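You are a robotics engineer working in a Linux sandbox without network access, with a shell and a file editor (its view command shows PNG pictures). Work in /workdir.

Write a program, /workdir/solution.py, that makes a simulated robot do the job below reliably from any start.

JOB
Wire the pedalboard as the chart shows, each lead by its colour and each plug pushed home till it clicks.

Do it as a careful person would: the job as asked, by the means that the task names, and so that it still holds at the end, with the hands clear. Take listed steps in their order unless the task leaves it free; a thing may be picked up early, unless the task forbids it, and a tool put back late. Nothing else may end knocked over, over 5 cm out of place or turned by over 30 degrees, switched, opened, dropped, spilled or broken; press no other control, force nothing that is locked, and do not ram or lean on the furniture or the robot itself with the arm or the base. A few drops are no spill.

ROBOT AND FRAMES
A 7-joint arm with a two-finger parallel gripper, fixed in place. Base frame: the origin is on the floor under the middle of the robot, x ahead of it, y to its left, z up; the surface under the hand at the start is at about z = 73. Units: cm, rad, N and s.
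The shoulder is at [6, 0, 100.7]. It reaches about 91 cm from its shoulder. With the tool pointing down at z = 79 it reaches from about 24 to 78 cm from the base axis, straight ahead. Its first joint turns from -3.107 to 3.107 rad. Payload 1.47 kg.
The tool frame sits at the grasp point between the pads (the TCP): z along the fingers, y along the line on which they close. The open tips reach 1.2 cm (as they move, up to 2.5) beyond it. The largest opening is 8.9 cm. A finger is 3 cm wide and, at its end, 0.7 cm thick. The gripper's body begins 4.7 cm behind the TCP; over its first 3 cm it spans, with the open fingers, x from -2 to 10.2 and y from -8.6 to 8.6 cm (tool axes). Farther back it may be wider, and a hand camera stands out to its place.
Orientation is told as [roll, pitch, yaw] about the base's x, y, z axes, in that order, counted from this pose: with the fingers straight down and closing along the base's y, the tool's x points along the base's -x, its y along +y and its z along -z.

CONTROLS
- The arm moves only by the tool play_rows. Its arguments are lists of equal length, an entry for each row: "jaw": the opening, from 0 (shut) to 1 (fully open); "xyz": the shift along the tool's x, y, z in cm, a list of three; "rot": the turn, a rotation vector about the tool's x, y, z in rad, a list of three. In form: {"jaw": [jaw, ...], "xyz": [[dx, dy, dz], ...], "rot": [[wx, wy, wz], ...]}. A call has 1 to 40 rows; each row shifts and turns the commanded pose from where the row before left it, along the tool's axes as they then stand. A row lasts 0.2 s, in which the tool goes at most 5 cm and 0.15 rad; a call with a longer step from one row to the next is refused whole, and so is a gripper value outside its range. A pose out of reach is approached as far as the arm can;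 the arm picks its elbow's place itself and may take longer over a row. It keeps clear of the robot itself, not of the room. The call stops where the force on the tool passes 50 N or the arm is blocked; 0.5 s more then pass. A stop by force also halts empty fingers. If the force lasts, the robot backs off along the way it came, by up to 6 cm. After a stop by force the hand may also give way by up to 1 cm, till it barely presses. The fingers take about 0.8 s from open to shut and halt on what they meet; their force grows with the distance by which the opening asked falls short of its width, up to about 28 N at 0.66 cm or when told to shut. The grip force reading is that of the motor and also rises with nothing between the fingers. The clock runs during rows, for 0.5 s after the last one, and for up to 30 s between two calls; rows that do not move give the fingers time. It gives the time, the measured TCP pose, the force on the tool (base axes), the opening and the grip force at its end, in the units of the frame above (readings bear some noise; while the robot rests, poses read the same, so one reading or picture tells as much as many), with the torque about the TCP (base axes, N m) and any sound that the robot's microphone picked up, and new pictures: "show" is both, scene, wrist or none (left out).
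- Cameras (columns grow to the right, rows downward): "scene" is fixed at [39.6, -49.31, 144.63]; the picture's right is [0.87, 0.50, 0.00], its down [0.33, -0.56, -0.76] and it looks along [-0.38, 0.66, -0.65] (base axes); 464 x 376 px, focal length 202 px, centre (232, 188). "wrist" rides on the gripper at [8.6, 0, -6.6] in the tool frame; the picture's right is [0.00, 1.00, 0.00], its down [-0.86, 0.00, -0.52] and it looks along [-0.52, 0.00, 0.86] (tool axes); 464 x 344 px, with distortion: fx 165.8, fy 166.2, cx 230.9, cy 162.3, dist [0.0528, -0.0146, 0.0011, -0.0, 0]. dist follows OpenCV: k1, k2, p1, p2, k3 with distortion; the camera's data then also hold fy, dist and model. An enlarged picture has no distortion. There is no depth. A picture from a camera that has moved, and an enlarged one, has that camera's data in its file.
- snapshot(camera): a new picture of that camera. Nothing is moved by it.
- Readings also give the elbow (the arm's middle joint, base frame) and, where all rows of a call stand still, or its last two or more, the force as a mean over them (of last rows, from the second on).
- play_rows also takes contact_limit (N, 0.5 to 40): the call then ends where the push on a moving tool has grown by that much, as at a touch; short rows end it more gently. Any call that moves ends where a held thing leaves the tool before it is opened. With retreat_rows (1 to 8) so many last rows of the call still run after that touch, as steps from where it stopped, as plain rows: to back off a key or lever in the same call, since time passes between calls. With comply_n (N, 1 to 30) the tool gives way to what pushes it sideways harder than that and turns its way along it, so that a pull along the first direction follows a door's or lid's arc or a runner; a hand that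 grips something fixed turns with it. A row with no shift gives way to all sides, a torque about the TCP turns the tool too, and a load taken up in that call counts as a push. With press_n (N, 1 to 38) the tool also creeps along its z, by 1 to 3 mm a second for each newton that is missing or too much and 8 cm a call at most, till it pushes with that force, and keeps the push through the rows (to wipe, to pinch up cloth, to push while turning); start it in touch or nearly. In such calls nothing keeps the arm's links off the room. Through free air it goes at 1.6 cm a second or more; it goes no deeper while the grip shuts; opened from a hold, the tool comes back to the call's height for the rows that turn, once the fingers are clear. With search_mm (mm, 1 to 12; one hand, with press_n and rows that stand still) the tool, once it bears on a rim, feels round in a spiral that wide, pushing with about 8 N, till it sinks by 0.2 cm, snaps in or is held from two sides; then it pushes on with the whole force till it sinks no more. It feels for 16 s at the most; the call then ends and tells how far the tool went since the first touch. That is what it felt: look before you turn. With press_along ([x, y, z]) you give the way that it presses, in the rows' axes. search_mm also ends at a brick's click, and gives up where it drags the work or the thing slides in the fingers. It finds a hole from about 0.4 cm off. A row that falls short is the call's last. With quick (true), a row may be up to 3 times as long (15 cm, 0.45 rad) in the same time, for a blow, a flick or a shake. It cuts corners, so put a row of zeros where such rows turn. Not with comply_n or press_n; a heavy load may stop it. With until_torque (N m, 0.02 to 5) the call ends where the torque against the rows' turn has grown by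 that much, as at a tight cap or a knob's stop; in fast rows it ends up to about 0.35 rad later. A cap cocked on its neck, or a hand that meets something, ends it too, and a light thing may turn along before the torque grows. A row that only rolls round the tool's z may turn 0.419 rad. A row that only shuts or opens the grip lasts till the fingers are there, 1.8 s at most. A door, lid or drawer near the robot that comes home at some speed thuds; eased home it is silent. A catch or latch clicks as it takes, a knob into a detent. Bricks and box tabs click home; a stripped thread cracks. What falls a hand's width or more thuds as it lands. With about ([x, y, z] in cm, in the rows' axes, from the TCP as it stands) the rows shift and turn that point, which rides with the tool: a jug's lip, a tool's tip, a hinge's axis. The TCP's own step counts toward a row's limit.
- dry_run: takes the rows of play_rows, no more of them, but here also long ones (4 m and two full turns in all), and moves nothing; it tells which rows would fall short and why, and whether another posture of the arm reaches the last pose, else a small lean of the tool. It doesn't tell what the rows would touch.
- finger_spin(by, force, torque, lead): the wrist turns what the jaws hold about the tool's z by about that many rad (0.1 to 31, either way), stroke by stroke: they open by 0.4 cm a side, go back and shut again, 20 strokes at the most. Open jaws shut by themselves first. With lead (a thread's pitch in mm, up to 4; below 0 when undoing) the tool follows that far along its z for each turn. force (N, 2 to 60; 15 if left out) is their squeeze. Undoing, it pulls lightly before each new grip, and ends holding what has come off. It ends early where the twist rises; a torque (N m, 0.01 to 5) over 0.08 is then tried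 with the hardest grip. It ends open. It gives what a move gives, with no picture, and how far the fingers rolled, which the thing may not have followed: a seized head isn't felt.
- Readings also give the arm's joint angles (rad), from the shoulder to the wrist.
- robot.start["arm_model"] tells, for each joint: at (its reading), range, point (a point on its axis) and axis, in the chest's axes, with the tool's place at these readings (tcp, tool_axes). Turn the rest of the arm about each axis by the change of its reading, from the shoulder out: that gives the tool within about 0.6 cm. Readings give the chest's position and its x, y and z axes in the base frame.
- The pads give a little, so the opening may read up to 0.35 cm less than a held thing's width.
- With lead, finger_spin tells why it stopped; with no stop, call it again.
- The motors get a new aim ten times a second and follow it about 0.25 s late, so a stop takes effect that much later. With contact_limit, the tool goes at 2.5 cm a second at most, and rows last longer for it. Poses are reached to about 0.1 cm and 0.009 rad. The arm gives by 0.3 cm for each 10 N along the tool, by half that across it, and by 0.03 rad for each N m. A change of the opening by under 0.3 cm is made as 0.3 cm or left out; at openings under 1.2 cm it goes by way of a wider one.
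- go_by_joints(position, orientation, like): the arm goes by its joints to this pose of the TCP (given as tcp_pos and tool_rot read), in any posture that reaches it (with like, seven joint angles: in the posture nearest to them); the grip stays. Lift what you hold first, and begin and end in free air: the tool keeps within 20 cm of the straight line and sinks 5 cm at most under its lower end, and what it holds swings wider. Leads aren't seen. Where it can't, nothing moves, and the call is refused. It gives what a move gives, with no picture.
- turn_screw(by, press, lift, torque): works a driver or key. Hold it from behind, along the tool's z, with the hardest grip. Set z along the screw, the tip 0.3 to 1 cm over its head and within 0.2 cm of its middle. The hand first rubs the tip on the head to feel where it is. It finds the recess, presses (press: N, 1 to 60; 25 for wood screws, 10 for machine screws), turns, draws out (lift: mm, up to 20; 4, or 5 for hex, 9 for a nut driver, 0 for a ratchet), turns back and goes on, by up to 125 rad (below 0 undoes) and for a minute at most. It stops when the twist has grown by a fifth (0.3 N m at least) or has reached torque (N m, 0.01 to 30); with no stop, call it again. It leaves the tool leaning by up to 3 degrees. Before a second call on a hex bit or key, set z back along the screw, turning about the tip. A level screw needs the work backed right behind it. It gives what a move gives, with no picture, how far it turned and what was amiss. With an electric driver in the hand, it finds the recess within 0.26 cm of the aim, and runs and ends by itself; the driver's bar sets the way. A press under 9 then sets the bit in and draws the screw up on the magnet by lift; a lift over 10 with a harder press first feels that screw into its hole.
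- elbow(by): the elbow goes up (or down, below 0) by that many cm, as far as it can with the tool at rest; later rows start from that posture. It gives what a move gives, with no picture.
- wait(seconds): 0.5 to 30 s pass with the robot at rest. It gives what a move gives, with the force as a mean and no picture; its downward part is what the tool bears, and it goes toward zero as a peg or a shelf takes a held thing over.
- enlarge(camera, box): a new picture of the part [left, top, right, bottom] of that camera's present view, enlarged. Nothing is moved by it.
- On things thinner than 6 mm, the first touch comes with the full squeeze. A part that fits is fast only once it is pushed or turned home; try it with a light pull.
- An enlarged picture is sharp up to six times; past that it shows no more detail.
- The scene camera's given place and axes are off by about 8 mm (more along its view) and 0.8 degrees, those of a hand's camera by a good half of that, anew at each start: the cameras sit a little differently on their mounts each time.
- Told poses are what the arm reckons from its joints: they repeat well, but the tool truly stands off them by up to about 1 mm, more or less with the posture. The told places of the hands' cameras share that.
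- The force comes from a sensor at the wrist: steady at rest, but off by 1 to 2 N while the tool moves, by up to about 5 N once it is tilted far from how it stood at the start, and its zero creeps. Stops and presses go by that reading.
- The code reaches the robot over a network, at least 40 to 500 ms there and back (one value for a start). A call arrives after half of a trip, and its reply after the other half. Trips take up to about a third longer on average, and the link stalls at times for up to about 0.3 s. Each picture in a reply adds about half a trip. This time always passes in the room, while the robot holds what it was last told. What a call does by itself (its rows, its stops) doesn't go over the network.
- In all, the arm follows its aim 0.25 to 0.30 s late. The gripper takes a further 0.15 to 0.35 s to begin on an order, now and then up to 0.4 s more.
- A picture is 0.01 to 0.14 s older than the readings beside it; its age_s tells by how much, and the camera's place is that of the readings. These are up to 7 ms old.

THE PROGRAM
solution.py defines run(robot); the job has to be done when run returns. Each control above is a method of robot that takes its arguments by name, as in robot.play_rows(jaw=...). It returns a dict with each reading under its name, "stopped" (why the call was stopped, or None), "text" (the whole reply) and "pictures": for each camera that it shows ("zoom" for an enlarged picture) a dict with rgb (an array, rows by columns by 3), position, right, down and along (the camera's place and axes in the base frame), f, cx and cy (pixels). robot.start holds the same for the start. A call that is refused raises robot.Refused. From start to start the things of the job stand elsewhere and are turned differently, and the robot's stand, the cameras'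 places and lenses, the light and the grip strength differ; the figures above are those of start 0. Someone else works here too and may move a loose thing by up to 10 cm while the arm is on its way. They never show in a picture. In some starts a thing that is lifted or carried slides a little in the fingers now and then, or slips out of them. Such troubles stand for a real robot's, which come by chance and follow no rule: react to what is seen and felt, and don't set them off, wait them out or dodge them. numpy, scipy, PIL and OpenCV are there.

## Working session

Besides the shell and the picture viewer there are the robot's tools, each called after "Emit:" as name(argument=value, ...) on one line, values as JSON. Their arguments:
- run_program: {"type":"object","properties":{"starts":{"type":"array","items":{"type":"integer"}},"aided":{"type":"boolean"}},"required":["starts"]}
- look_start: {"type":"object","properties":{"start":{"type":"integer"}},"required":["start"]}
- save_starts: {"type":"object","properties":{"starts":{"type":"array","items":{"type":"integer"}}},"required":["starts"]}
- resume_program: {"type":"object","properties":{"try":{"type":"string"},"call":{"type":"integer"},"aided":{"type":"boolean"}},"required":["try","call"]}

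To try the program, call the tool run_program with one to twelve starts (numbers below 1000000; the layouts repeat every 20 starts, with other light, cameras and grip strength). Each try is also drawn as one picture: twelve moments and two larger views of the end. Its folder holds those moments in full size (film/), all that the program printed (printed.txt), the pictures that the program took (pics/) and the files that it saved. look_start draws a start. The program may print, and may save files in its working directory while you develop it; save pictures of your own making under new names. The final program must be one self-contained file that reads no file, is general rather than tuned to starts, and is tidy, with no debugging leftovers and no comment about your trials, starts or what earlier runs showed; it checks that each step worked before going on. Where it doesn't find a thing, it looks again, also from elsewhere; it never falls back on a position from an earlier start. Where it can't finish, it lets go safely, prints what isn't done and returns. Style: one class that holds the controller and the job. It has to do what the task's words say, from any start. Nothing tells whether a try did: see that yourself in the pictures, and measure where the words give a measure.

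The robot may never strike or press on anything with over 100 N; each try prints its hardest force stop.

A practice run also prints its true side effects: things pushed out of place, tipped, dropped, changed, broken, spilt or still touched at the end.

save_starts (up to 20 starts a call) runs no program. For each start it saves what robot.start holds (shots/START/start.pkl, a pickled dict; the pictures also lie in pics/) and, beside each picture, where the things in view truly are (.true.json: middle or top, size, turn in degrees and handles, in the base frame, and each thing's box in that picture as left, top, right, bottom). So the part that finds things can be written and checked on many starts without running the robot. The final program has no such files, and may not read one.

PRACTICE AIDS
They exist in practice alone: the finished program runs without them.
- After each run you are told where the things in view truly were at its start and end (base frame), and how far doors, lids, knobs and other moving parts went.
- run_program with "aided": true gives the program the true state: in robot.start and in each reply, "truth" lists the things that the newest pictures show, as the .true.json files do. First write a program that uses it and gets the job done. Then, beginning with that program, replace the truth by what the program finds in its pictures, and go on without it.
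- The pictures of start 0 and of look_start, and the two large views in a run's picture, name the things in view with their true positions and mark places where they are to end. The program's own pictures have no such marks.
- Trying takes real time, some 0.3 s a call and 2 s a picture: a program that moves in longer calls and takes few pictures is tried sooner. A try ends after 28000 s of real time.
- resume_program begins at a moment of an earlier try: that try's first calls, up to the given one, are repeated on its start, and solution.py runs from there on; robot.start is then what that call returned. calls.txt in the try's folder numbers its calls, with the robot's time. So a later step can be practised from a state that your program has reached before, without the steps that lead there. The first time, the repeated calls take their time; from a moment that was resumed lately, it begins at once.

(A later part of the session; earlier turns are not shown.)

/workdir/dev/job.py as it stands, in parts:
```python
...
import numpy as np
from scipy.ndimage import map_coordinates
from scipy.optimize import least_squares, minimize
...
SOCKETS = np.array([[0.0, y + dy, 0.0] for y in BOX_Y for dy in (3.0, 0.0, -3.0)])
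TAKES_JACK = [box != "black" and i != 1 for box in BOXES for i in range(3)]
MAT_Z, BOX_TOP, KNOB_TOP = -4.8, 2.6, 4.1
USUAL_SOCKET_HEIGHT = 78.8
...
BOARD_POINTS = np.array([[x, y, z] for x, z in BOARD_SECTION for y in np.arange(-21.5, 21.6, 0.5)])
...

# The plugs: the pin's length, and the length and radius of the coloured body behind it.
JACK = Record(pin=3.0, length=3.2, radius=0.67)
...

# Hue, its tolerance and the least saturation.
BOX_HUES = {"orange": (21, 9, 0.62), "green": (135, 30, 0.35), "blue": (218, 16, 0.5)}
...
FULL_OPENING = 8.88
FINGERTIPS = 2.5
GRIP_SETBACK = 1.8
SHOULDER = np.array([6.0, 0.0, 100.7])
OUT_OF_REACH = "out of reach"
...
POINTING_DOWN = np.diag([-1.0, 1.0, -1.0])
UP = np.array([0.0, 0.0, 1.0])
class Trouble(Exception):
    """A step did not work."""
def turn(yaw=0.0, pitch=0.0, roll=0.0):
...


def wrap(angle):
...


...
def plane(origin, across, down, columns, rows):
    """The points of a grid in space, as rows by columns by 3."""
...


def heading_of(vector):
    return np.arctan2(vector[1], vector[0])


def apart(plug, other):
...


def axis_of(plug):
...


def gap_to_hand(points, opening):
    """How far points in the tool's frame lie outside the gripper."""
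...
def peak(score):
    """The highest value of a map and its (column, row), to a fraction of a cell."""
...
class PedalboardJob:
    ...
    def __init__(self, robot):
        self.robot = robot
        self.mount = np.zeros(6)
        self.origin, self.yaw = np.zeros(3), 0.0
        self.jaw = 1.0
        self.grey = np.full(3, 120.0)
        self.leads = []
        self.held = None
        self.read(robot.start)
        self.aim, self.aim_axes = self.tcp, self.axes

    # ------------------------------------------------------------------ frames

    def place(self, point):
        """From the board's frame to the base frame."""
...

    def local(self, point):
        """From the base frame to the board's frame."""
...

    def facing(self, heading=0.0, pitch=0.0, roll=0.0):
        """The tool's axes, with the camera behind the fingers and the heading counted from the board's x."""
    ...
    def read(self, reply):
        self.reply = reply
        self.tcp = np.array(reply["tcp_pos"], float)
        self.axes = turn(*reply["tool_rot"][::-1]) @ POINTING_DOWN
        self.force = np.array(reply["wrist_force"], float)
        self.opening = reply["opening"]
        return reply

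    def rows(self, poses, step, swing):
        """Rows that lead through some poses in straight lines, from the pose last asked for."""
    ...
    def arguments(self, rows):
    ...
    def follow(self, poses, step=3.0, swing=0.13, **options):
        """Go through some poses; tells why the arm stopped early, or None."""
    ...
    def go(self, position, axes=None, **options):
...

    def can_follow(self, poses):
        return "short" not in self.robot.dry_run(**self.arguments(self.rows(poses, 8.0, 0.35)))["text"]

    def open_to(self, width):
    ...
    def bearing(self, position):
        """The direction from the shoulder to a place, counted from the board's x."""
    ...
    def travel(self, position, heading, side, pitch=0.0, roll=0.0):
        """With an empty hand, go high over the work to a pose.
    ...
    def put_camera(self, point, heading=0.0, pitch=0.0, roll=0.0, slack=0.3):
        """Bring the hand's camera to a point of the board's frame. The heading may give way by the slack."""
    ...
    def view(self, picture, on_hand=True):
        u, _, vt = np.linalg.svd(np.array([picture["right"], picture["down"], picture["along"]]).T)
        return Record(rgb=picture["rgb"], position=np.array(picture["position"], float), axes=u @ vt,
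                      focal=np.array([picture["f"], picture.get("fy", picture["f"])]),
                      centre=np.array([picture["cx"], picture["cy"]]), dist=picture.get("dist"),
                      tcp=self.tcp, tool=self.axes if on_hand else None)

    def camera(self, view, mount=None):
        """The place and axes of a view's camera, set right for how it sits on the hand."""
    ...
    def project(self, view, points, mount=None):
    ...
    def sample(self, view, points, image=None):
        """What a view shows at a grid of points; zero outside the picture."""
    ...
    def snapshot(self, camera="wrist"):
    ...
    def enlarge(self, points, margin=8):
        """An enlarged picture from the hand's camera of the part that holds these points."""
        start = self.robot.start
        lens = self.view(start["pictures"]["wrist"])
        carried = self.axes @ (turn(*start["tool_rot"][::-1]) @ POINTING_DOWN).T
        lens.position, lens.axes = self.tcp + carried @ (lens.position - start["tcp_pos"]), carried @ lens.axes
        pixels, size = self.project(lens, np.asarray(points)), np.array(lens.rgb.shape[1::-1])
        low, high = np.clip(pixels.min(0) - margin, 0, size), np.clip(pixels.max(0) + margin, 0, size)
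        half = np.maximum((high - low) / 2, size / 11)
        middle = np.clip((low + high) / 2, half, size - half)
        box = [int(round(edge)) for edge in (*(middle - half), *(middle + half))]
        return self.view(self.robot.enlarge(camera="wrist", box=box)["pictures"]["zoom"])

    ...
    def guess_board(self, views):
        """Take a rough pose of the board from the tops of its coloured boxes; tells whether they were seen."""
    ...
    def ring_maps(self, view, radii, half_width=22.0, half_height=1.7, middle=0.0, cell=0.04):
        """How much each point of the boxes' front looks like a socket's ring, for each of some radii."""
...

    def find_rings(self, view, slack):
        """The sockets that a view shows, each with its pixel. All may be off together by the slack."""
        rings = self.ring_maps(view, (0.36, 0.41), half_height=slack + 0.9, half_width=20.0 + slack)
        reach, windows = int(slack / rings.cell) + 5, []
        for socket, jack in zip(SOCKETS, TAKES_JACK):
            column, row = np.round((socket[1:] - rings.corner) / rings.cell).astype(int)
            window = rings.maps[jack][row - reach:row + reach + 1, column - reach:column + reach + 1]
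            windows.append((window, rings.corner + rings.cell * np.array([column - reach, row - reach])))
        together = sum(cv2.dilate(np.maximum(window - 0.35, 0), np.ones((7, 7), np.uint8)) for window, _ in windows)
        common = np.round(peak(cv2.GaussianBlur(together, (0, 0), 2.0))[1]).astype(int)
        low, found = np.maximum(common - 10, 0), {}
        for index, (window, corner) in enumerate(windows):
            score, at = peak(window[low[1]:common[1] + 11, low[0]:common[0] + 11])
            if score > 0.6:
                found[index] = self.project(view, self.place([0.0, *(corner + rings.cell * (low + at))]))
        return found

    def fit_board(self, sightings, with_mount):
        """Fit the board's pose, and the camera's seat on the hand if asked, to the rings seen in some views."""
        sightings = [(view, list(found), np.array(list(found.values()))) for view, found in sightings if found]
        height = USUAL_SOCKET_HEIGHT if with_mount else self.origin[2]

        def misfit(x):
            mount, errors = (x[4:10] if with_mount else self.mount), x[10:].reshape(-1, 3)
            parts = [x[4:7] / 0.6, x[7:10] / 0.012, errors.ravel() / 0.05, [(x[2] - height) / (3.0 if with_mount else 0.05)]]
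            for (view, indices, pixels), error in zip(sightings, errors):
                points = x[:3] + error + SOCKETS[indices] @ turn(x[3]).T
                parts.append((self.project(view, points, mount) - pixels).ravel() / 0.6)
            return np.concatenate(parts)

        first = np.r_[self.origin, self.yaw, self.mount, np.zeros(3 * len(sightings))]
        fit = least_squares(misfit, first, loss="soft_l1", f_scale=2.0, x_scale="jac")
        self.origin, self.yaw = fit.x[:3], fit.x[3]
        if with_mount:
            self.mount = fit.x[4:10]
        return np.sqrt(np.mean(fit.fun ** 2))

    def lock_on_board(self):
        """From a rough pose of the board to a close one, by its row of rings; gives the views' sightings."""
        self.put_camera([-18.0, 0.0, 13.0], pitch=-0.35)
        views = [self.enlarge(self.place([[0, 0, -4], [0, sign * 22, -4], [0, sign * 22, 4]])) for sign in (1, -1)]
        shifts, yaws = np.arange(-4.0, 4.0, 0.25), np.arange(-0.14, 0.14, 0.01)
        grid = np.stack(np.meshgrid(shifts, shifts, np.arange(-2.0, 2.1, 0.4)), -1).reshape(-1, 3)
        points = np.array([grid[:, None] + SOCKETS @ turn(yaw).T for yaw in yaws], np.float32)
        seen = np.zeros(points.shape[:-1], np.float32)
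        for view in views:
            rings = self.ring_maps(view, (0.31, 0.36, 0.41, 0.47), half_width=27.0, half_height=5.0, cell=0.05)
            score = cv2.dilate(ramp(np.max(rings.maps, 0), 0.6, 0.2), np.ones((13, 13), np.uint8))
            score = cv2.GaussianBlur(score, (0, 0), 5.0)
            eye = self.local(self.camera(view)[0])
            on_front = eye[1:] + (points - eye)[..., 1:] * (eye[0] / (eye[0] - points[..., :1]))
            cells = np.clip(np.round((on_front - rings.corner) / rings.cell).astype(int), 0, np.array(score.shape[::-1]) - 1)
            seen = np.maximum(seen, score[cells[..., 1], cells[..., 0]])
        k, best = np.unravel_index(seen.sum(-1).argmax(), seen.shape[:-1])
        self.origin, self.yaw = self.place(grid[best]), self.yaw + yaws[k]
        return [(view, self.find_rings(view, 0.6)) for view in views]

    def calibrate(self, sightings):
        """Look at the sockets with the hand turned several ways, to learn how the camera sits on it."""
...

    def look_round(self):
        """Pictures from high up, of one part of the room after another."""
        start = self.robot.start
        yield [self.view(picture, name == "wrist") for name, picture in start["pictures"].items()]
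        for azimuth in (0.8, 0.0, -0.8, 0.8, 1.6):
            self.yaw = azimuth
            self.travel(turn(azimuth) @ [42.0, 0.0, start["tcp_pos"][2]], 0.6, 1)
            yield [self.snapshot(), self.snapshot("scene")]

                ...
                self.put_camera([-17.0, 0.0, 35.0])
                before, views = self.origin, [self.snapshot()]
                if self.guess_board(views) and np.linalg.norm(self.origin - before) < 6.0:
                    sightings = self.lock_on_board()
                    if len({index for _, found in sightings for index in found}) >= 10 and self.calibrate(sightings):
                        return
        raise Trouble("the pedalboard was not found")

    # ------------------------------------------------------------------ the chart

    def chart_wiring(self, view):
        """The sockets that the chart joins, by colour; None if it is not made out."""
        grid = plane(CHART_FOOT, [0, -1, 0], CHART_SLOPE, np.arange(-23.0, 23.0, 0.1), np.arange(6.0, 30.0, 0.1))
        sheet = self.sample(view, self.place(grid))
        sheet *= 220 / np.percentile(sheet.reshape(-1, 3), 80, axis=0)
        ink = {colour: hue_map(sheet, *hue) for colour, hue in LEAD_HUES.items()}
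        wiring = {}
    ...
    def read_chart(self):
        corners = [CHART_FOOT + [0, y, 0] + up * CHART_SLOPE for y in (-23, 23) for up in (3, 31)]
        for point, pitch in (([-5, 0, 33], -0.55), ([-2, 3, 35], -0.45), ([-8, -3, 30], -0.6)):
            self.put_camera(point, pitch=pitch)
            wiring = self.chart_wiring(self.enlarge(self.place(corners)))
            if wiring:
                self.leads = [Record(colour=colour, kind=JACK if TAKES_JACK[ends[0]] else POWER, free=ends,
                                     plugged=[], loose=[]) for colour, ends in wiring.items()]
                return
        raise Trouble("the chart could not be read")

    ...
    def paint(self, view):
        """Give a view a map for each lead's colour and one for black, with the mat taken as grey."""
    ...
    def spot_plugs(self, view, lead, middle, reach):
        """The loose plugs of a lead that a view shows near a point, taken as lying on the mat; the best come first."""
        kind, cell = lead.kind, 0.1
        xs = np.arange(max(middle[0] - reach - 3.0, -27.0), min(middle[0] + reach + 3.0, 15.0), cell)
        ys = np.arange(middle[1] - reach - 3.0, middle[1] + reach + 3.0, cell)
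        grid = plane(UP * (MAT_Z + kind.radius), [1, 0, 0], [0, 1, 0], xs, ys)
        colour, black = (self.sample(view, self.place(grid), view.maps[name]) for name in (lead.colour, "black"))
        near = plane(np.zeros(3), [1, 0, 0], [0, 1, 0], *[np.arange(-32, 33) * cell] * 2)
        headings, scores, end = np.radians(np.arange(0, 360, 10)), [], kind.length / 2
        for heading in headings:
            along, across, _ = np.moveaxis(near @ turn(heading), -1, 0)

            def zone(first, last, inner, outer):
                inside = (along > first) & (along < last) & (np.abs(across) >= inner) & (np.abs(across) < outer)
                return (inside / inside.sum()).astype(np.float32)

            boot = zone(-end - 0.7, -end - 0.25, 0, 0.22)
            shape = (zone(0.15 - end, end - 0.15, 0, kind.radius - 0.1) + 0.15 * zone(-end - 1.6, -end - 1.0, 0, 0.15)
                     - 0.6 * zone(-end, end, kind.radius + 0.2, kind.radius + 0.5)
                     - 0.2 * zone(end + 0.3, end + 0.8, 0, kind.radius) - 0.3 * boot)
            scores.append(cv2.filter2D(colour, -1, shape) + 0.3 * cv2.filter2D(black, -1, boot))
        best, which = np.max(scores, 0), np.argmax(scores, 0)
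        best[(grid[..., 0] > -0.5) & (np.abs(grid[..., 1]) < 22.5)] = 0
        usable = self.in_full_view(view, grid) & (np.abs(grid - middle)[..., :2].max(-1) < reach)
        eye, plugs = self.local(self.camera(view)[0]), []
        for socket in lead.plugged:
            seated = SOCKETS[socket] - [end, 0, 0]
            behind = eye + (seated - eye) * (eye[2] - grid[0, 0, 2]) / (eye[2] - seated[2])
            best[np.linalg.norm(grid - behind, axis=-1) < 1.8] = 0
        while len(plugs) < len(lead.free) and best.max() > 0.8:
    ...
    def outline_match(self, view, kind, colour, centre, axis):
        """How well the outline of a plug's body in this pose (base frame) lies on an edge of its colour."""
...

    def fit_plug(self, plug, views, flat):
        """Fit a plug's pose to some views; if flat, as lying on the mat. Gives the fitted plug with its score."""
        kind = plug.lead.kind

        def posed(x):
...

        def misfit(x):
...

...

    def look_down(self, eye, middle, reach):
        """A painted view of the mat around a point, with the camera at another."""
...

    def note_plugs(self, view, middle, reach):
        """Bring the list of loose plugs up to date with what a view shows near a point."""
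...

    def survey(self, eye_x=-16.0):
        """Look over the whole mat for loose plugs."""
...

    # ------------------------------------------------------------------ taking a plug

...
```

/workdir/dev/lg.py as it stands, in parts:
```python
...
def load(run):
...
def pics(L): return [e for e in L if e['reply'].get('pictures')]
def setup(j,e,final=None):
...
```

View /workdir/dev/a.png

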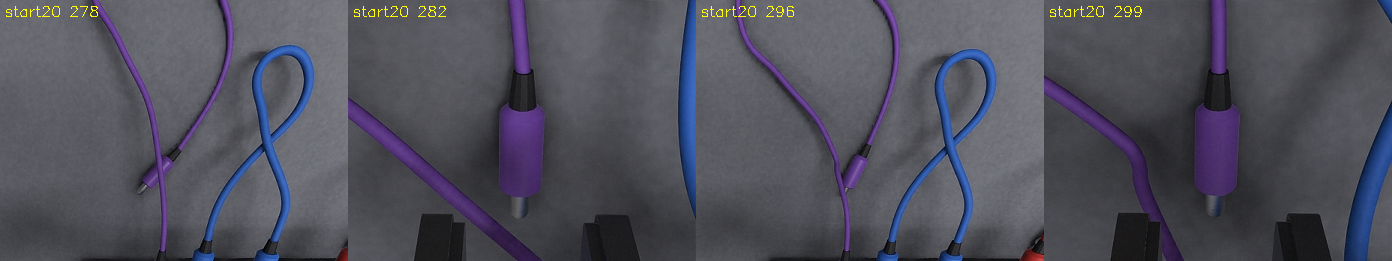

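```bash
cd /workdir/dev && cp job.py job_v2.py && python3 - <<'E'
s=open('job.py').read()
def rep(a,b,n=1):
    global s
    assert s.count(a)==n,(s.count(a),a)
    s=s.replace(a,b)
def between(a,b,new):
    global s
    i=s.index(a); k=s.index(b,i) if b else len(s); s=s[:i]+new+s[k:]

rep("from scipy.ndimage import map_coordinates","from scipy.ndimage import gaussian_filter1d, map_coordinates")
between("# The plugs: the pin","# Hue, its",'''# The plugs: the pin's length, the length and radius of the coloured body behind it, and the cord's radius.
JACK = Record(pin=3.0, length=3.2, radius=0.67, cord=0.28)
POWER = Record(pin=0.95, length=2.4, radius=0.55, cord=0.18)
BOOT, STEM_RADIUS = 0.85, 0.33

''')
rep("GRIP_SETBACK = 1.8","GRIP_SETBACK = 1.95")
rep('''def heading_of(vector):''','''def zone(heading, first, last, right, left, cell):
    """A filter that averages over a rectangle, given along and across a heading."""
    span = np.arange(-32, 33) * cell
    along, across, _ = np.moveaxis(plane(np.zeros(3), [1, 0, 0], [0, 1, 0], span, span) @ turn(heading), -1, 0)
    inside = (along > first) & (along < last) & (across > right) & (across < left)
    return (inside / inside.sum()).astype(np.float32)


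def heading_of(vector):''')
rep('''        self.held = None
        self.read(robot.start)
        self.aim, self.aim_axes = self.tcp, self.axes
''','''        self.held = None
        self.clicked = False
        self.read(robot.start)
        self.aim, self.aim_axes = self.tcp, self.axes
        self.lens = lens = self.view(robot.start["pictures"]["wrist"])
        lens.position, lens.axes, lens.tool = (lens.position - self.tcp) @ self.axes, self.axes.T @ lens.axes, np.eye(3)
''')
rep('''        self.opening = reply["opening"]
''','''        self.opening = reply["opening"]
        self.clicked |= any(sound in str(reply.get("heard")) for sound in ("snap", "click"))
''')
rep('''    def can_follow(self, poses):
        return "short" not in self.robot.dry_run(**self.arguments(self.rows(poses, 8.0, 0.35)))["text"]
''','''    def feel_way(self, position, axes, limit, step):
        """Go to a pose unless something lasting is in the way; tells whether the hand got there."""
        before = self.force
        for _ in range(4):
            stopped = self.go(position, axes, step=step, swing=0.12, contact_limit=limit)
            if not stopped:
                return True
            if stopped == OUT_OF_REACH or np.linalg.norm(self.force - before) > 0.6 * limit:
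                break
        return False

    def can_follow(self, poses):
        return "short" not in self.robot.dry_run(**self.arguments(self.rows(poses, 8.0, 0.4)))["text"]
''')
rep('''            self.aim, self.aim_axes = self.tcp, self.axes
            return
        raise Trouble("the wrist''','''            arrived = position, turn(yaw) @ POINTING_DOWN
            self.aim, self.aim_axes = (self.tcp, self.axes) if self.reply["stopped"] else arrived
            return
        raise Trouble("the wrist''')
rep('''                      tcp=self.tcp, tool=self.axes if on_hand else None)''','''                      tool=self.axes if on_hand else None)''')
between('''        start = self.robot.start
        lens = self.view''','''        low, high = np.clip''','''        pixels = self.project(self.lens, (np.asarray(points) - self.tcp) @ self.axes)
        size = np.array(self.lens.rgb.shape[1::-1])
''')
# board re-finding
rep('''        points = np.array([grid[:, None] + SOCKETS @ turn(yaw).T for yaw in yaws], np.float32)''',
    '''        points = np.array([grid[:, None] + SOCKETS[self.empty_sockets()] @ turn(yaw).T for yaw in yaws], np.float32)''')
rep('''            if score > 0.6:
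                found[index]''','''            if score > 0.6 and index in self.empty_sockets():
                found[index]''')
rep('''    def find_rings(self, view, slack):''','''    def empty_sockets(self):
        return [index for index in range(len(SOCKETS)) if not any(index in lead.plugged for lead in self.leads)]

    def find_rings(self, view, slack):''')
between('    def look_round(self)','    # ------------------------------------------------------------------ the chart','''    def look_round(self, first):
        """Some views to begin with, then pictures from high up of one part of the room after another."""
        yield first
        for azimuth in (0.8, 0.0, -0.8, 0.8, 1.6):
            self.yaw = azimuth
            self.travel(turn(azimuth) @ [42.0, 0.0, self.robot.start["tcp_pos"][2]], 0.6, 1)
            yield [self.snapshot(), self.snapshot("scene")]

    def overview(self):
        self.put_camera([-17.0, 0.0, 35.0])
        return [self.snapshot()]

    def find_board(self, first):
        """Measure the board's pose; the first time, the camera's seat on the hand as well."""
        for views in self.look_round(first):
            for _ in range(2):
                if not self.guess_board(views):
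                    break
                before, views = self.origin, self.overview()
                if self.guess_board(views) and np.linalg.norm(self.origin - before) < 6.0:
                    sightings = self.lock_on_board()
                    if len({index for _, found in sightings for index in found}) < 0.75 * len(self.empty_sockets()):
                        continue
                    if self.fit_board(sightings, with_mount=False) < 2.0 if self.leads else self.calibrate(sightings):
                        return
        raise Trouble("the pedalboard was not found")

''')
rep('''        height = USUAL_SOCKET_HEIGHT if with_mount else self.origin[2]
''','''        height = USUAL_SOCKET_HEIGHT if with_mount else self.height
''')
rep('''        if with_mount:
            self.mount = fit.x[4:10]
''','''        if with_mount:
            self.mount, self.height = fit.x[4:10], fit.x[2]
''')
rep('''        self.origin, self.yaw = np.zeros(3), 0.0
''','''        self.origin, self.yaw, self.height = np.zeros(3), 0.0, USUAL_SOCKET_HEIGHT
''')
rep('''                                     plugged=[], loose=[]) for colour''','''                                     plugged=[], loose=[], last=None) for colour''')
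between('''        near = plane(np.zeros(3), [1, 0, 0], [0, 1, 0], *[np.arange(-32, 33)''','''        best, which = np.max''','''        headings, scores, end, flank = np.radians(np.arange(0, 360, 10)), [], kind.length / 2, kind.radius
        for heading in headings:
            boot = zone(heading, -end - 0.7, -end - 0.25, -0.22, 0.22, cell)
            around = (0.15 * zone(heading, -end - 1.6, -end - 1.0, -0.15, 0.15, cell) - 0.3 * boot
                      - 0.3 * zone(heading, -end, end, flank + 0.2, flank + 0.5, cell)
                      - 0.3 * zone(heading, -end, end, -flank - 0.5, -flank - 0.2, cell)
                      - 0.2 * zone(heading, end + 0.3, end + 0.8, -flank, flank, cell))
            sides = [cv2.filter2D(colour, -1, around + zone(heading, 0.15 - end, end - 0.15, *edges, cell))
                     for edges in ((flank - 0.42, flank - 0.1), (0.1 - flank, 0.42 - flank))]
            scores.append(np.minimum(*sides) + 0.3 * cv2.filter2D(black, -1, boot))
''')
between('    def fit_plug(self','    def look_down','''    def plug_match(self, plug, views):
        centre, axis = self.place(plug.centre), turn(self.yaw) @ axis_of(plug)
        return np.mean([self.outline_match(view, plug.lead.kind, plug.lead.colour, centre, axis) for view in views])

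    def fit_plug(self, plug, views, flat):
        """Fit a plug's pose to some views; if flat, as lying on the mat. Gives the fitted plug with its score."""

        def posed(x):
            z, pitch = (MAT_Z + plug.lead.kind.radius, 0.0) if flat else x[3:]
            return Record(lead=plug.lead, centre=np.array([x[0], x[1], z]), heading=wrap(x[2]), pitch=pitch)

        x = np.array([*plug.centre[:2], plug.heading, plug.centre[2], plug.pitch])[:3 if flat else 5]
        for size in (1.0, 0.4):
            simplex = np.vstack([x, x + size * np.diag([0.2, 0.2, 0.12, 0.25, 0.15][:len(x)])])
            x = minimize(lambda trial: -self.plug_match(posed(trial), views), x, method="Nelder-Mead",
                         options=dict(initial_simplex=simplex, xatol=3e-3, fatol=1e-3)).x
        fitted = posed(x)
        fitted.score = self.plug_match(fitted, views)
        return fitted

''')
between('    # ------------------------------------------------------------------ taking a plug',None,open('/dev/stdin').read() if False else '@@TAIL@@')
open('head.py','w').write(s.replace('@@TAIL@@',''))
E
cat > tail.py <<'E'
    # ------------------------------------------------------------------ taking a plug

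    def obstacles(self, but=None):
        """Points of the board and the plugs that the hand has to miss, each with the room that it needs."""
        points, room = [BOARD_POINTS], [np.full(len(BOARD_POINTS), 0.15)]
        for lead in self.leads:
            kind = lead.kind
            for socket in lead.plugged:
                points.append(SOCKETS[socket] - np.linspace(0, kind.length + BOOT, 9)[:, None] * [1, 0, 0])
                room.append(np.r_[[kind.radius] * 7, 0.3, 0.3])
            for plug in lead.loose:
                if plug is not but:
                    along = np.linspace(-kind.length / 2 - BOOT, kind.length / 2 + kind.pin, 9)
                    points.append(plug.centre + along[:, None] * axis_of(plug))
                    room.append(np.where(np.abs(along) < kind.length / 2 + 0.2, kind.radius, STEM_RADIUS))
        return np.concatenate(points), np.concatenate(room)

    def plan_grip(self, plug):
        """The most upright grip on a plug that leaves the hand room, in the board's frame."""
        kind, (points, room), grips = plug.lead.kind, self.obstacles(but=plug), []
        opening = 2 * kind.radius + 0.8
        for roll in (0.0, 0.06, -0.06, 0.12, -0.12, 0.17, -0.17, 0.22, -0.22):
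            axes = turn(plug.heading, plug.pitch, roll) @ POINTING_DOWN
            off_mat = plug.centre[2] - MAT_Z - 1.5 * abs(np.sin(plug.pitch))
            overlap = min(off_mat - 0.1 - (kind.radius + 1.0) * abs(np.sin(roll)), kind.radius + 0.1)
            position = plug.centre - axes @ [kind.length / 2 - GRIP_SETBACK, 0.0, FINGERTIPS - overlap]
            gap = np.min(gap_to_hand((points - position) @ axes, opening) - room)
            grips.append(Record(position=position, axes=axes, roll=roll, opening=opening, gap=gap, overlap=overlap,
                                cost=abs(roll) + 2 * max(0.1 - gap, 0)))
        return min(grips, key=lambda grip: grip.cost)

    def hover(self, position, heading, opening, socket, roll=0.0):
        """Stand at a point of the board's frame, with the wrist wound to suit a socket if there is a choice."""
        position = self.place(position)
        askew = heading - self.bearing(position)
        side = np.sign(askew) if abs(askew) > 0.2 else -1 if self.bearing(self.place(SOCKETS[socket])) > 0 else 1
        self.jaw = opening / FULL_OPENING
        self.travel(position, heading, side, roll=roll)

    def close_look(self, plug, socket):
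        """Measure a plug's pose from two sides; the hand ends over it."""
        lead = plug.lead
        eye = plug.centre + [-5.0, -5.0 if plug.centre[1] > 20 else 5.0 * np.sign(plug.centre[1] or 1), 0.0]
        first = self.look_down([*eye[:2], 17.0], plug.centre, 9.0)
        self.note_plugs(first, plug.centre, 12.0)
        plug = min(lead.loose, key=lambda other: apart(plug, other), default=None)
        if plug is None or plug.view is not first:
            raise Trouble("the plug is not where it was")
        vars(plug).update(vars(self.fit_plug(plug, [first], flat=True)))
        lead.last, grip = plug, self.plan_grip(plug)
        if grip.gap < -0.6:
            raise Trouble("there is no room to grip the plug")
        self.hover(grip.position - 7.0 * grip.axes[:, 2], plug.heading, grip.opening, socket, grip.roll)
        ray = self.local(self.camera(first)[0]) - plug.centre
        raised = [Record(lead=lead, centre=plug.centre + rise * ray / ray[2], heading=plug.heading, pitch=pitch)
                  for rise in np.arange(0.0, 5.0, 0.2) for pitch in (0.0, -0.35, 0.35)]
        square = np.array([[x, y, 0.0] for x in (-3.0, 3.0) for y in (-3.0, 3.0)]) @ turn(plug.heading).T
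        views = [first, self.paint(self.enlarge(self.place([*(plug.centre + square), raised[-1].centre])))]
        flat = self.fit_plug(plug, views, flat=True)
        free = self.fit_plug(max(raised, key=lambda other: self.plug_match(other, views)), views, flat=False)
        self._fits = flat, free
        off_mat = free.centre[2] > flat.centre[2] + 0.3 or abs(free.pitch) > 0.12
        fitted = free if off_mat and free.score > flat.score + 0.08 else flat
        if fitted.score < 0.55:
            raise Trouble("the plug is not where it was")
        vars(plug).update(vars(fitted))
        return plug

    def take(self, plug):
        """Grip a plug that the hand stands over."""
        grip, lead = self.plan_grip(plug), plug.lead
        if grip.gap < -0.1 or abs(plug.pitch) > 0.5:
            raise Trouble("there is no room to grip the plug")
        position, axes = self.place(grip.position), turn(self.yaw) @ grip.axes
        self.go(position - 5.0 * axes[:, 2], axes)
        self.feel_way(position, axes, 5.0, 0.4)
        short = (position - self.tcp) @ self.axes
        if np.abs(short[:2]).max() > 0.3 or short[2] > max(grip.overlap - 0.15, 0.15):
            raise Trouble("something is in the way of the fingers")
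        self.open_to(0.0)
        if abs(self.opening - 2 * lead.kind.radius) > 0.2:
            raise Trouble("the fingers did not close on the plug")
        centre = (self.place(plug.centre) - self.tcp) @ self.axes * [1, 0, 1]
        self.held = Record(lead=lead, kind=lead.kind, heading=plug.heading, taken=centre, centre=centre, pitch=0.0)
        lead.loose = [other for other in lead.loose if other is not plug]
        cord_end, front = self.held_edges(self.look_ahead())
        self.held.stretch = np.clip(front - cord_end, -0.12, 0.12)

    def find_cord(self, lead, near):
        """A grip on a stretch of a lead's cord, as close to a point as there is room; None if none is seen."""
        middle, cell = np.array([np.clip(near[0], -13.0, -8.0), near[1], MAT_Z]), 0.1
        views = [self.look_down([middle[0] + x, middle[1] + y, 18.0], middle, 12.0) for x, y in ((-7, -5), (-7, 5), (1, 0))]
        headings, options = np.radians(np.arange(-90, 90, 15)), []
        for height in lead.kind.cord + np.arange(0.0, 4.0, 0.4):
            grid = plane(middle + height * UP, [1, 0, 0], [0, 1, 0], *[np.arange(-12.0, 12.0, cell)] * 2)
            seen = {colour: [self.sample(view, self.place(grid), view.maps[colour]) for view in views]
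                    for colour in {other.colour for other in self.leads}}
            own, clutter = np.min(seen[lead.colour], 0), np.mean(np.max(list(seen.values()), 0), 0)
            scores = [cv2.filter2D(own, -1, zone(heading, -1.3, 1.3, -0.12, 0.12, cell))
                      - sum(cv2.filter2D(clutter, -1, zone(heading, -1.6, 1.6, edge, edge + 1.2, cell)) for edge in (-1.7, 0.5))
                      for heading in headings]
            best, which = np.max(scores, 0), np.argmax(scores, 0)
            cost = np.linalg.norm(grid - near, axis=-1) + 0.5 * height - 8.0 * best
            for socket in lead.plugged:
                cost += 2.0 * np.maximum(7.0 - np.linalg.norm(grid - SOCKETS[socket] + [4.0, 0, 0], axis=-1), 0)
            for at in zip(*np.nonzero((best > 0.5) & (grid[..., 0] > -19.0))):
                options.append((cost[at], grid[at], headings[which[at]]))
        points, room = self.obstacles()
        for _, point, heading in sorted(options, key=lambda option: option[0])[::5]:
            position = np.array([*point[:2], max(point[2] - 0.8, MAT_Z + 0.05) + FINGERTIPS])
            if np.min(gap_to_hand((points - position) @ turn(heading) @ POINTING_DOWN, 1.6) - room) > 0.1:
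                return Record(position=position, heading=heading)
        return None

    def draw_out(self, lead):
        """Pull a plug that is hidden or hard to grip into the open, by its cord."""
        plug = lead.last
        grip = plug and self.find_cord(lead, plug.centre - 4.0 * axis_of(plug))
        if not grip:
            raise Trouble("no free stretch of the cord was found")
        way = (grip.position - plug.centre) * [1, 1, 0]
        goal = grip.position + 7.0 * way / np.linalg.norm(way) + 1.0 * UP
        goal[0] = np.clip(goal[0], -18.0, -12.0)
        self.hover(grip.position + 7.0 * UP, grip.heading, 1.6, lead.free[0])
        axes = self.facing(grip.heading)
        self.feel_way(self.place(grip.position), axes, 5.0, 0.4)
        self.open_to(0.0)
        if self.opening > 0.1:
            self.feel_way(self.aim + UP, axes, 5.0, 0.4)
            self.feel_way(self.place(goal), axes, 5.0, 0.4)
            plug.centre = plug.centre + (self.local(self.tcp) - grip.position) * [1, 1, 0]
        self.release(2.0)
        lead.loose = [other for other in lead.loose if other is not plug] + [plug]

    # ------------------------------------------------------------------ carrying a plug

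    def holding(self, centre, heading=0.0, roll=0.0):
        """The hand's pose that puts the held plug, level, at a point of the board's frame."""
        axes = turn(self.yaw + heading, 0.0, roll) @ turn(0.0, -self.held.pitch) @ POINTING_DOWN
        return self.place(centre) - axes @ self.held.centre, axes

    def way_over(self, centre, heading, height, roll=0.0):
        """Poses that draw the held plug back from the boxes, lift it and bring it over a place, at a height."""
        held, (over, axes) = self.held, self.holding([*centre[:2], height], heading, roll)
        tip = self.local(self.aim + self.aim_axes @ (held.centre - [held.kind.length / 2 + held.kind.pin, 0, 0]))
        raised = self.aim - self.aim_axes[:, 2] * (0.8 if tip[2] < -2 else 0.0)
        back = raised + turn(self.yaw)[:, 0] * (min(-4.5 - tip[0], 0.0) if abs(tip[1]) < 23 else 0.0)
        lifted = np.array([*(back - self.aim_axes[:, 2])[:2], max(over[2], back[2])])
        parts = np.linspace(0, 1, int(abs(heading - held.heading) / 2.0) + 2)[1:-1]
        between = [(lifted + part * (over - lifted), self.facing(held.heading + part * (heading - held.heading)))
                   for part in parts]
        return [(place, self.aim_axes) for place in (raised, back, lifted)] + between + [(over, axes)]

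    def move_held(self, poses):
        for position, axes in poses:
            if np.allclose(position, self.aim) and np.allclose(axes, self.aim_axes):
                continue
            arrived = self.feel_way(position, axes, 8.0, 0.5)
            self.held.heading += wrap(heading_of(-self.aim_axes[:, 0]) - self.yaw - self.held.heading)
            if self.opening < 1.4 * self.held.kind.radius:
                self.note_held(self.local(self.tcp))
                self.held = None
                raise Trouble("the plug slipped out of the fingers")
            if not arrived:
                raise Trouble("the plug was held up on its way")

    def note_held(self, point):
        """Expect the held plug on the mat under a point."""
        lead = self.held.lead
        lead.last = Record(lead=lead, centre=np.array([*point[:2], MAT_Z + lead.kind.radius]), view=None,
                           heading=wrap(self.held.heading), pitch=0.0)
        lead.loose.append(lead.last)

    def release(self, width):
        """Take any push off, open the fingers and rise."""
        self.go(self.tcp)
        self.open_to(width)
        self.held = None
        back = self.aim + 0.2 * self.aim_axes[:, 0]
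        self.follow([(back, self.aim_axes), (back - 6.0 * self.aim_axes[:, 2], self.aim_axes)], step=1.5)

    def put_back(self):
        """Lay the held plug on the mat where it was taken, but clear of the boxes."""
        held, was = self.held, self.held.lead.last
        centre = np.array([np.clip(was.centre[0], -17.0, -5.5 - held.kind.pin), was.centre[1], MAT_Z + held.kind.radius])
        try:
            low = self.local(self.tcp)[2] < 0 and np.linalg.norm(self.local(self.tcp) - centre) < 8
            self.move_held(self.way_over(centre, was.heading, -2.5 if low else 3.0))
        except Trouble:
            if not self.held:
                return
        here = self.local(self.aim + self.aim_axes @ held.centre)
        self.feel_way(self.aim + (centre[2] + 0.1 - here[2]) * UP, self.aim_axes, 4.0, 0.4)
        self.note_held(here)
        self.release(2 * held.kind.radius + 0.8)

    def ready_for(self, socket):
        """Where the held plug's middle waits in front of a socket."""
        return SOCKETS[socket] - [self.held.kind.length / 2 + self.held.kind.pin + 1.4, 0.0, 0.0]

    def carry_to(self, socket):
        """Bring the held plug in line with its socket, a little short of it; gives the hand's roll about the plug.

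        Near the end of the wrist's range a roll helps it; failing that, the hand turns the long way round.
        """
        ready, side = self.ready_for(socket), np.sign(self.reply["joint angles"][6])
        for heading, roll in ((0.0, 0.0), (0.0, 0.15 * side), (0.0, 0.3 * side), (2 * np.pi * side, 0.0)):
            way = self.way_over(ready - [2.6, 0.0, 0.0], heading, 3.0, roll)
            way += [self.holding(point, 0.0, roll) for point in (ready + 3.0 * UP, ready)]
            if self.can_follow(way + [self.holding(point, -0.04 * side, roll) for point in (ready, SOCKETS[socket])]):
                self.move_held(way)
                return roll
        raise Trouble("the arm cannot bring the plug to its socket")

    def look_ahead(self):
        """A picture along the held plug, from its cord to what lies before its tip."""
        front = self.held.kind.length / 2 + self.held.kind.pin + 1.4
        corners = [[x, y, z] for x, z in ((3.5, 0.0), (-front, -1.8)) for y in (-2.0, 2.0)]
        return self.enlarge(self.tcp + (self.held.taken + corners) @ self.axes.T, margin=0)

    def held_marks(self):
        """The circles where the held plug's cord ends and where its body ends: middle in the hand, and radius."""
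        kind, centre = self.held.kind, self.held.taken
        return (centre + [kind.length / 2 + BOOT, 0, 0], kind.cord), (centre - [kind.length / 2, 0, 0], kind.radius)

    def held_edges(self, view):
        """How far ahead of their due places the two marks of the held plug appear."""
        view = Record(**{**vars(view), "position": self.lens.position, "axes": self.lens.axes, "tool": self.lens.tool})
        ahead, angles, found = np.arange(-0.8, 0.8, 0.02), np.linspace(-1.0, 1.0, 11), []
        for (middle, radius), arc in zip(self.held_marks(), (0.5, 0.75)):
            rim = middle + radius * np.c_[0 * angles, np.sin(arc * angles), -np.cos(arc * angles)]
            shade = np.log(self.sample(view, rim - ahead[:, None, None] * [1, 0, 0]) + 12)
            change = gaussian_filter1d(shade, 2.5, axis=0, order=1)
            strength = np.median(np.linalg.norm(change, axis=-1) if found else -change.sum(-1), axis=1)
            found.append(ahead[0] + 0.02 * peak(strength[None])[1][0])
        return found

    def follow_slide(self, view):
        """Work out how the held plug has shifted along itself and tilted between the pads."""
        held, eye = self.held, self.camera(self.lens)[0]
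        effects = [[1.0, radius + middle[0] * (eye[0] - middle[0]) / (middle[2] - radius - eye[2])]
                   for middle, radius in self.held_marks()]
        shift, pitch = np.linalg.solve(effects, np.subtract(self.held_edges(view), [0.0, held.stretch]))
        self._slide = shift, pitch
        held.pitch = pitch if abs(pitch) > 0.025 else 0.0
        ahead = shift - held.taken[0]
        held.centre = np.array([-ahead, 0.0, held.taken[2] + ahead * held.pitch])
        if abs(pitch) > 0.14 or ahead + held.kind.length / 2 + 2.6 * min(pitch, 0.0) < 1.55:
            raise Trouble("the plug has slid too far in the fingers")

    # ------------------------------------------------------------------ plugging in

    def follow_socket(self, view, socket):
        """Find a socket's ring ahead of the held plug and follow the little that the board creeps; tells if found."""
        rings = self.ring_maps(view, (0.41 if TAKES_JACK[socket] else 0.36,), 1.3, 1.3, SOCKETS[socket, 1], 0.03)
        score, at = peak(rings.maps[0])
        eye, ring = self.local(self.camera(view)[0]), np.array([0.0, *(rings.corner + rings.cell * at)])
        crept = eye + (ring - eye) * eye[2] / (eye[2] - ring[2]) - SOCKETS[socket]
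        self._ring = score, crept
        if score > 0.5:
            self.origin = self.place(crept)
        return score > 0.5

    def rock(self, socket):
        """Rock the pushed plug up and down about its socket's mouth, to free it where it binds."""
        mouth, across = self.place(SOCKETS[socket]), turn(self.yaw)[:, 1]
        tilts = [Rotation.from_rotvec(angle * across).as_matrix() for angle in (0.05, -0.05, 0.0)]
        self.follow([(mouth + tilt @ (self.aim - mouth), tilt @ self.aim_axes) for tilt in tilts], swing=0.015)

    def push_home(self, socket, roll, rise):
        """Push the held plug straight into its socket, aimed higher by the rise; tells whether it clicked."""
        kind, forward = self.held.kind, turn(self.yaw)[:, 0]
        home, axes = self.holding(SOCKETS[socket] + [-kind.length / 2, 0.0, rise], 0.0, roll)
        shift = np.zeros(3)
        for gap in (0.8, 0.3):
            lag = self.aim - self.tcp
            shift = 0.5 * (shift + lag - (lag @ forward) * forward)
            self.go(home + shift - (kind.pin + gap) * forward, axes, step=0.3)
        rest, depth, push, self.clicked = self.force, -kind.pin - 0.2, 0.0, False
        while depth < 1.3 and push < 19.0 and not self.clicked:
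            depth += np.clip((17.0 - push) / 28.0, 0.2, 0.6)
            if self.go(home + shift + depth * forward, axes, step=0.2):
                break
            push, reached = (rest - self.force) @ forward, (self.tcp - home) @ forward
            self._push = depth, (self.tcp - home) @ turn(self.yaw), (self.force - rest) @ turn(self.yaw)
            if push > 9.0 and reached < min(0.4 - kind.pin, -1.5):
                break
            if push > 17.5 and not self.clicked:
                self.rock(socket)
                push = (rest - self.force) @ forward
        if not self.clicked:
            self.go(home + shift - (kind.pin + 1.4) * forward, axes, step=0.4)
        return self.clicked

    def plug_in(self, socket):
        """Bring the held plug home, aiming a little higher or lower where it does not go in."""
        lead, roll = self.held.lead, self.carry_to(socket)
        for rise in (0.0, 0.22, -0.22, 0.45):
            view = self.look_ahead()
            self.follow_slide(view)
            if not self.follow_socket(view, socket):
                self.put_back()
                self.find_board(self.overview())
                self.survey()
                raise Trouble("the socket was not where it had been")
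            if self.push_home(socket, roll, rise):
                self.release(2 * lead.kind.radius + 0.8)
                lead.free.remove(socket)
                lead.plugged.append(socket)
                return
            self.move_held([self.holding(self.ready_for(socket), 0.0, roll)])
        raise Trouble("the plug did not click")

    # ------------------------------------------------------------------ the job

    def choose(self, lead):
        """The plug to take next, the one that leaves the hand most room, and the free socket nearest to it."""
        if not lead.loose:
            self.survey()
        if not lead.loose:
            raise Trouble("no loose plug was found")
        plug = min(lead.loose, key=lambda plug: 100 * self.plan_grip(plug).cost + plug.centre[0])
        return plug, min(lead.free, key=lambda socket: abs(SOCKETS[socket, 1] - plug.centre[1]))

    def let_go(self):
        """After a step has failed: lay down what is held, or else open the fingers, and rise."""
        if self.held:
            self.put_back()
        if self.local(self.tcp)[2] < 4.0:
            self.release(max(self.opening, 2.0))

    def wire(self, lead):
        """Plug in the free ends of a lead, going on after mishaps."""
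        misses = 0
        for _ in range(9):
            if not lead.free:
                return
            try:
                if misses == 2:
                    misses = 0
                    self.draw_out(lead)
                misses += 1
                plug, socket = self.choose(lead)
                self.take(self.close_look(plug, socket))
                misses = 0
                self.plug_in(socket)
            except Trouble as trouble:
                print(f"{lead.colour} lead: {trouble}")
                self.let_go()

    def check_sockets(self):
        """Look at all plugs from up to three sides; one that is not seen at home counts as free again."""
        doubtful = [(lead, socket) for lead in self.leads for socket in lead.plugged]
        self._seat = []
        for x, share in ((-9.0, 0.8), (-5.0, 1.2), (-14.0, 0.5)):
            for side in (1, -1):
                near = [(lead, socket) for lead, socket in doubtful if side * SOCKETS[socket, 1] > 0]
                if not near:
                    continue
                self.put_camera([x, 11.0 * side * share, 17.0], slack=0.6)
                view = self.paint(self.enlarge(self.place([[x, side * y, 0.0] for x in (-8, 1) for y in (0, 20)])))
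                for lead, socket in near:
                    outs = np.arange(-0.4, 2.5, 0.1)
                    scores = [self.plug_match(Record(lead=lead, heading=0.0, pitch=0.0, centre=SOCKETS[socket] - [
                        lead.kind.length / 2 + out, 0.0, 0.0]), [view]) for out in outs]
                    self._seat.append((socket, round(max(scores), 2), round(outs[np.argmax(scores)], 1)))
                    if max(scores) > 0.4 and outs[np.argmax(scores)] < 0.45:
                        doubtful.remove((lead, socket))
        for lead, socket in doubtful:
            lead.plugged.remove(socket)
            lead.free.append(socket)

    def turn_of(self, lead):
        """Soft leads that lie where the stiff ones will arch go first, the other soft ones last."""
        aside = np.mean([abs(plug.centre[1]) for plug in lead.loose] or [40.0])
        return 1 if lead.kind is JACK else 0 if aside < 13 else 2, aside

    def wire_all(self):
        self.find_board([self.view(picture, name == "wrist") for name, picture in self.robot.start["pictures"].items()])
        self.read_chart()
        for _ in range(3):
            self.survey()
            for lead in sorted(self.leads, key=self.turn_of):
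                self.wire(lead)
            self.check_sockets()
            if not any(lead.free for lead in self.leads):
                return

    def run(self):
        try:
            self.wire_all()
        except (Trouble, self.robot.Refused) as trouble:
            print(f"stopped: {trouble}")
            self.let_go()
        undone = [f"{lead.colour} lead, socket {socket + 1} from the left" for lead in self.leads for socket in lead.free]
        print("not done: " + ("; ".join(undone) or "all wiring") if undone or not self.leads else "all plugs are home")
E
cat head.py tail.py > job.py; python3 -m py_compile job.py
cat > t15.py <<'E'
from lg import *
import glob,os
np.set_printoptions(precision=2,suppress=True,linewidth=200)
A=[]
for pat in sys.argv[1:]:
  for r in sorted(glob.glob('/workdir/runs/'+pat+'*')):
    r=os.path.basename(r); j,L=load(r); st=0
    for e in pics(L):
        if e['note'].get('held') is None or not e['reply'].get('truth'): continue
        v=setup(j,e); col=e['note']['colour']; k=J.JACK if col in('red','blue') else J.POWER
        j.held=J.Record(kind=k,taken=e['note']['held'],stretch=st); pre=j.local(j.tcp)[2]>0
        c=j.tcp+j.axes@(j.held.taken-[(k.pin-.8)/2,0,0])
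        T=[t for t in e['reply']['truth'] if t['name'].startswith(col) and 'plug' in t['name']]
        t=min(T,key=lambda t:np.linalg.norm(t['centre']-c))
        a,f=j.held_edges(v)
        if not pre:
            st=np.clip(f-a,-.12,.12); A.append((k.pin,0,f-a,0))
            if abs(f-a)>.13: print(r,col,e['n'],'ref',round(a,2),round(f,2))
            continue
        try: j.follow_slide(v)
        except J.Trouble: pass
        p=-np.degrees(j._slide[1]); A.append((k.pin,1+r.startswith('011'),f-a,p-(t['tilt']-90)))
        if abs(p)>2 or abs(t['tilt']-90)>1: print(r,col,e['n'],round(a,2),round(f,2),f'shift {j._slide[0]:.2f} up {p:.1f} true',t['tilt']-90)
A=np.array(A)
for pin in (.95,3):
    for g in (0,1,2):
        B=A[(A[:,0]==pin)&(A[:,1]==g)]
        if len(B): print(pin,g,len(B),B[:,2:].mean(0),B[:,2:].std(0))
E
python3 t15.py 010 011; python3 t11.py 010_start0 011_start22 011_start27
```

```text
010_start1 red 121 ref 0.03 0.16
010_start11 yellow 267 ref 0.07 0.44
010_start11 yellow 271 0.08 0.07 shift 0.03 up -2.2 true 0
010_start2 yellow 359 -0.2 -0.12 shift -0.14 up 2.3 true 2
011_start22 red 96 -0.26 -0.03 shift -0.14 up 3.4 true 4
011_start22 blue 199 -0.41 0.3 shift -0.05 up 10.8 true 11
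011_start22 purple 244 -0.04 0.37 shift 0.14 up 7.3 true 0
011_start27 blue 167 -0.29 0.01 shift -0.13 up 4.7 true 5
0.95 0 36 [-0.01  0.  ] [0.07 0.  ]
0.95 1 36 [0.  0.2] [0.03 0.59]
0.95 2 38 [0.   0.05] [0.07 1.29]
3 0 27 [0.07 0.  ] [0.03 0.  ]
3 1 21 [0.09 0.23] [0.03 0.4 ]
3 2 28 [0.1  0.91] [0.13 0.76]
010_start0 18.1 r[-9.3 19. ]h-1.6 r[-5.5 19.1]h-1.6 b[ -5.4 -20.1]h1.6 b[ -9.2 -20.1]h1.6 w[-13.5   7.4]h1.6 w[-17.3   7.4]h1.6 y[-17.3  22.7]h-1.6 y[-13.5  22.7]h-1.6 p[-13.5 -19.7]h1.6 p[-17.3 -19.7]h1.6
011_start22 16.9 r[-9.3 19.1]h-1.6 r[-5.4 19.1]h-1.6 b[ -9.3 -20.2]h1.6 b[ -5.5 -20.2]h1.6 w[-13.4   7.2]h1.6 w[-17.2   7.4]h1.6 y[-17.2  22.7]h-1.6 y[-13.4  22.7]h-1.6 p[-13.5 -19.6]h1.6 p[-17.2 -19.7]h1.6
011_start27 16.5 r[-5.4 19.1]h-1.6 r[-9.3 19.1]h-1.6 b[ -5.4 -20.1]h1.6 b[ -9.2 -20.1]h1.6 w[-13.5   7.2]h1.6 w[-17.3   7.4]h1.6 y[-17.3  22.7]h-1.6 y[-13.5  22.7]h-1.6 p[-17.2 -19.6]h1.6 p[-13.4 -19.7]h1.6
```

```bash
cd /workdir/dev && for v in "0.75 np.percentile(X,25,axis=1)" "0.9 np.median(X,axis=1)" "0.9 np.percentile(X,30,axis=1)" "0.9 np.mean(X,axis=1)*ramp(-ahead+(found[0]if(found)else(9)),-0.5,0.6)"; do set -- $v; python3 - "$1" "$2" <<'E'
import sys
t=open('tail.py').read()
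t=t.replace("(0.5, 0.75)",f"(0.5, {sys.argv[1]})").replace("strength = np.median(np.linalg.norm(change, axis=-1) if found else -change.sum(-1), axis=1)","X = np.linalg.norm(change, axis=-1) if found else -change.sum(-1); strength = "+sys.argv[2])
open('job.py','w').write(open('head.py').read()+t)
E
echo "== $v"; python3 t15.py 010 011 | grep -v -E "^3 |red|blue"; done
```

```text
== 0.75 np.percentile(X,25,axis=1)
010_start2 yellow 359 -0.21 -0.11 shift -0.14 up 2.7 true 2
011_start27 yellow 289 -0.05 0.48 shift 0.21 up 10.2 true 0
0.95 0 36 [-0.01  0.  ] [0.02 0.  ]
0.95 1 36 [0.01 0.19] [0.03 0.35]
0.95 2 38 [0.01 0.15] [0.09 1.71]
== 0.9 np.median(X,axis=1)
010_start2 yellow 359 -0.2 -0.11 shift -0.14 up 2.6 true 2
011_start22 purple 244 -0.04 0.36 shift 0.14 up 7.2 true 0
011_start22 purple 267 -0.09 0.31 shift 0.08 up 7.1 true 0
011_start27 yellow 289 -0.05 0.48 shift 0.21 up 10.3 true 0
0.95 0 36 [-0.02  0.  ] [0.02 0.  ]
0.95 1 36 [0.01 0.35] [0.03 0.51]
0.95 2 38 [0.03 0.54] [0.12 2.32]
== 0.9 np.percentile(X,30,axis=1)
010_start2 yellow 359 -0.2 -0.1 shift -0.14 up 2.5 true 2
011_start27 yellow 289 -0.05 0.47 shift 0.20 up 10.0 true 0
0.95 0 36 [-0.01  0.  ] [0.02 0.  ]
0.95 1 36 [0.01 0.24] [0.03 0.44]
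0.95 2 38 [0.01 0.28] [0.09 1.68]
== 0.9 np.mean(X,axis=1)*ramp(-ahead+(found[0]if(found)else(9)),-0.5,0.6)
010_start2 yellow 359 -0.21 -0.12 shift -0.14 up 2.9 true 2
0.95 0 36 [-0.02  0.  ] [0.02 0.  ]
0.95 1 36 [0.01 0.37] [0.02 0.36]
0.95 2 38 [-0.01 -0.12] [0.02 0.34]
```

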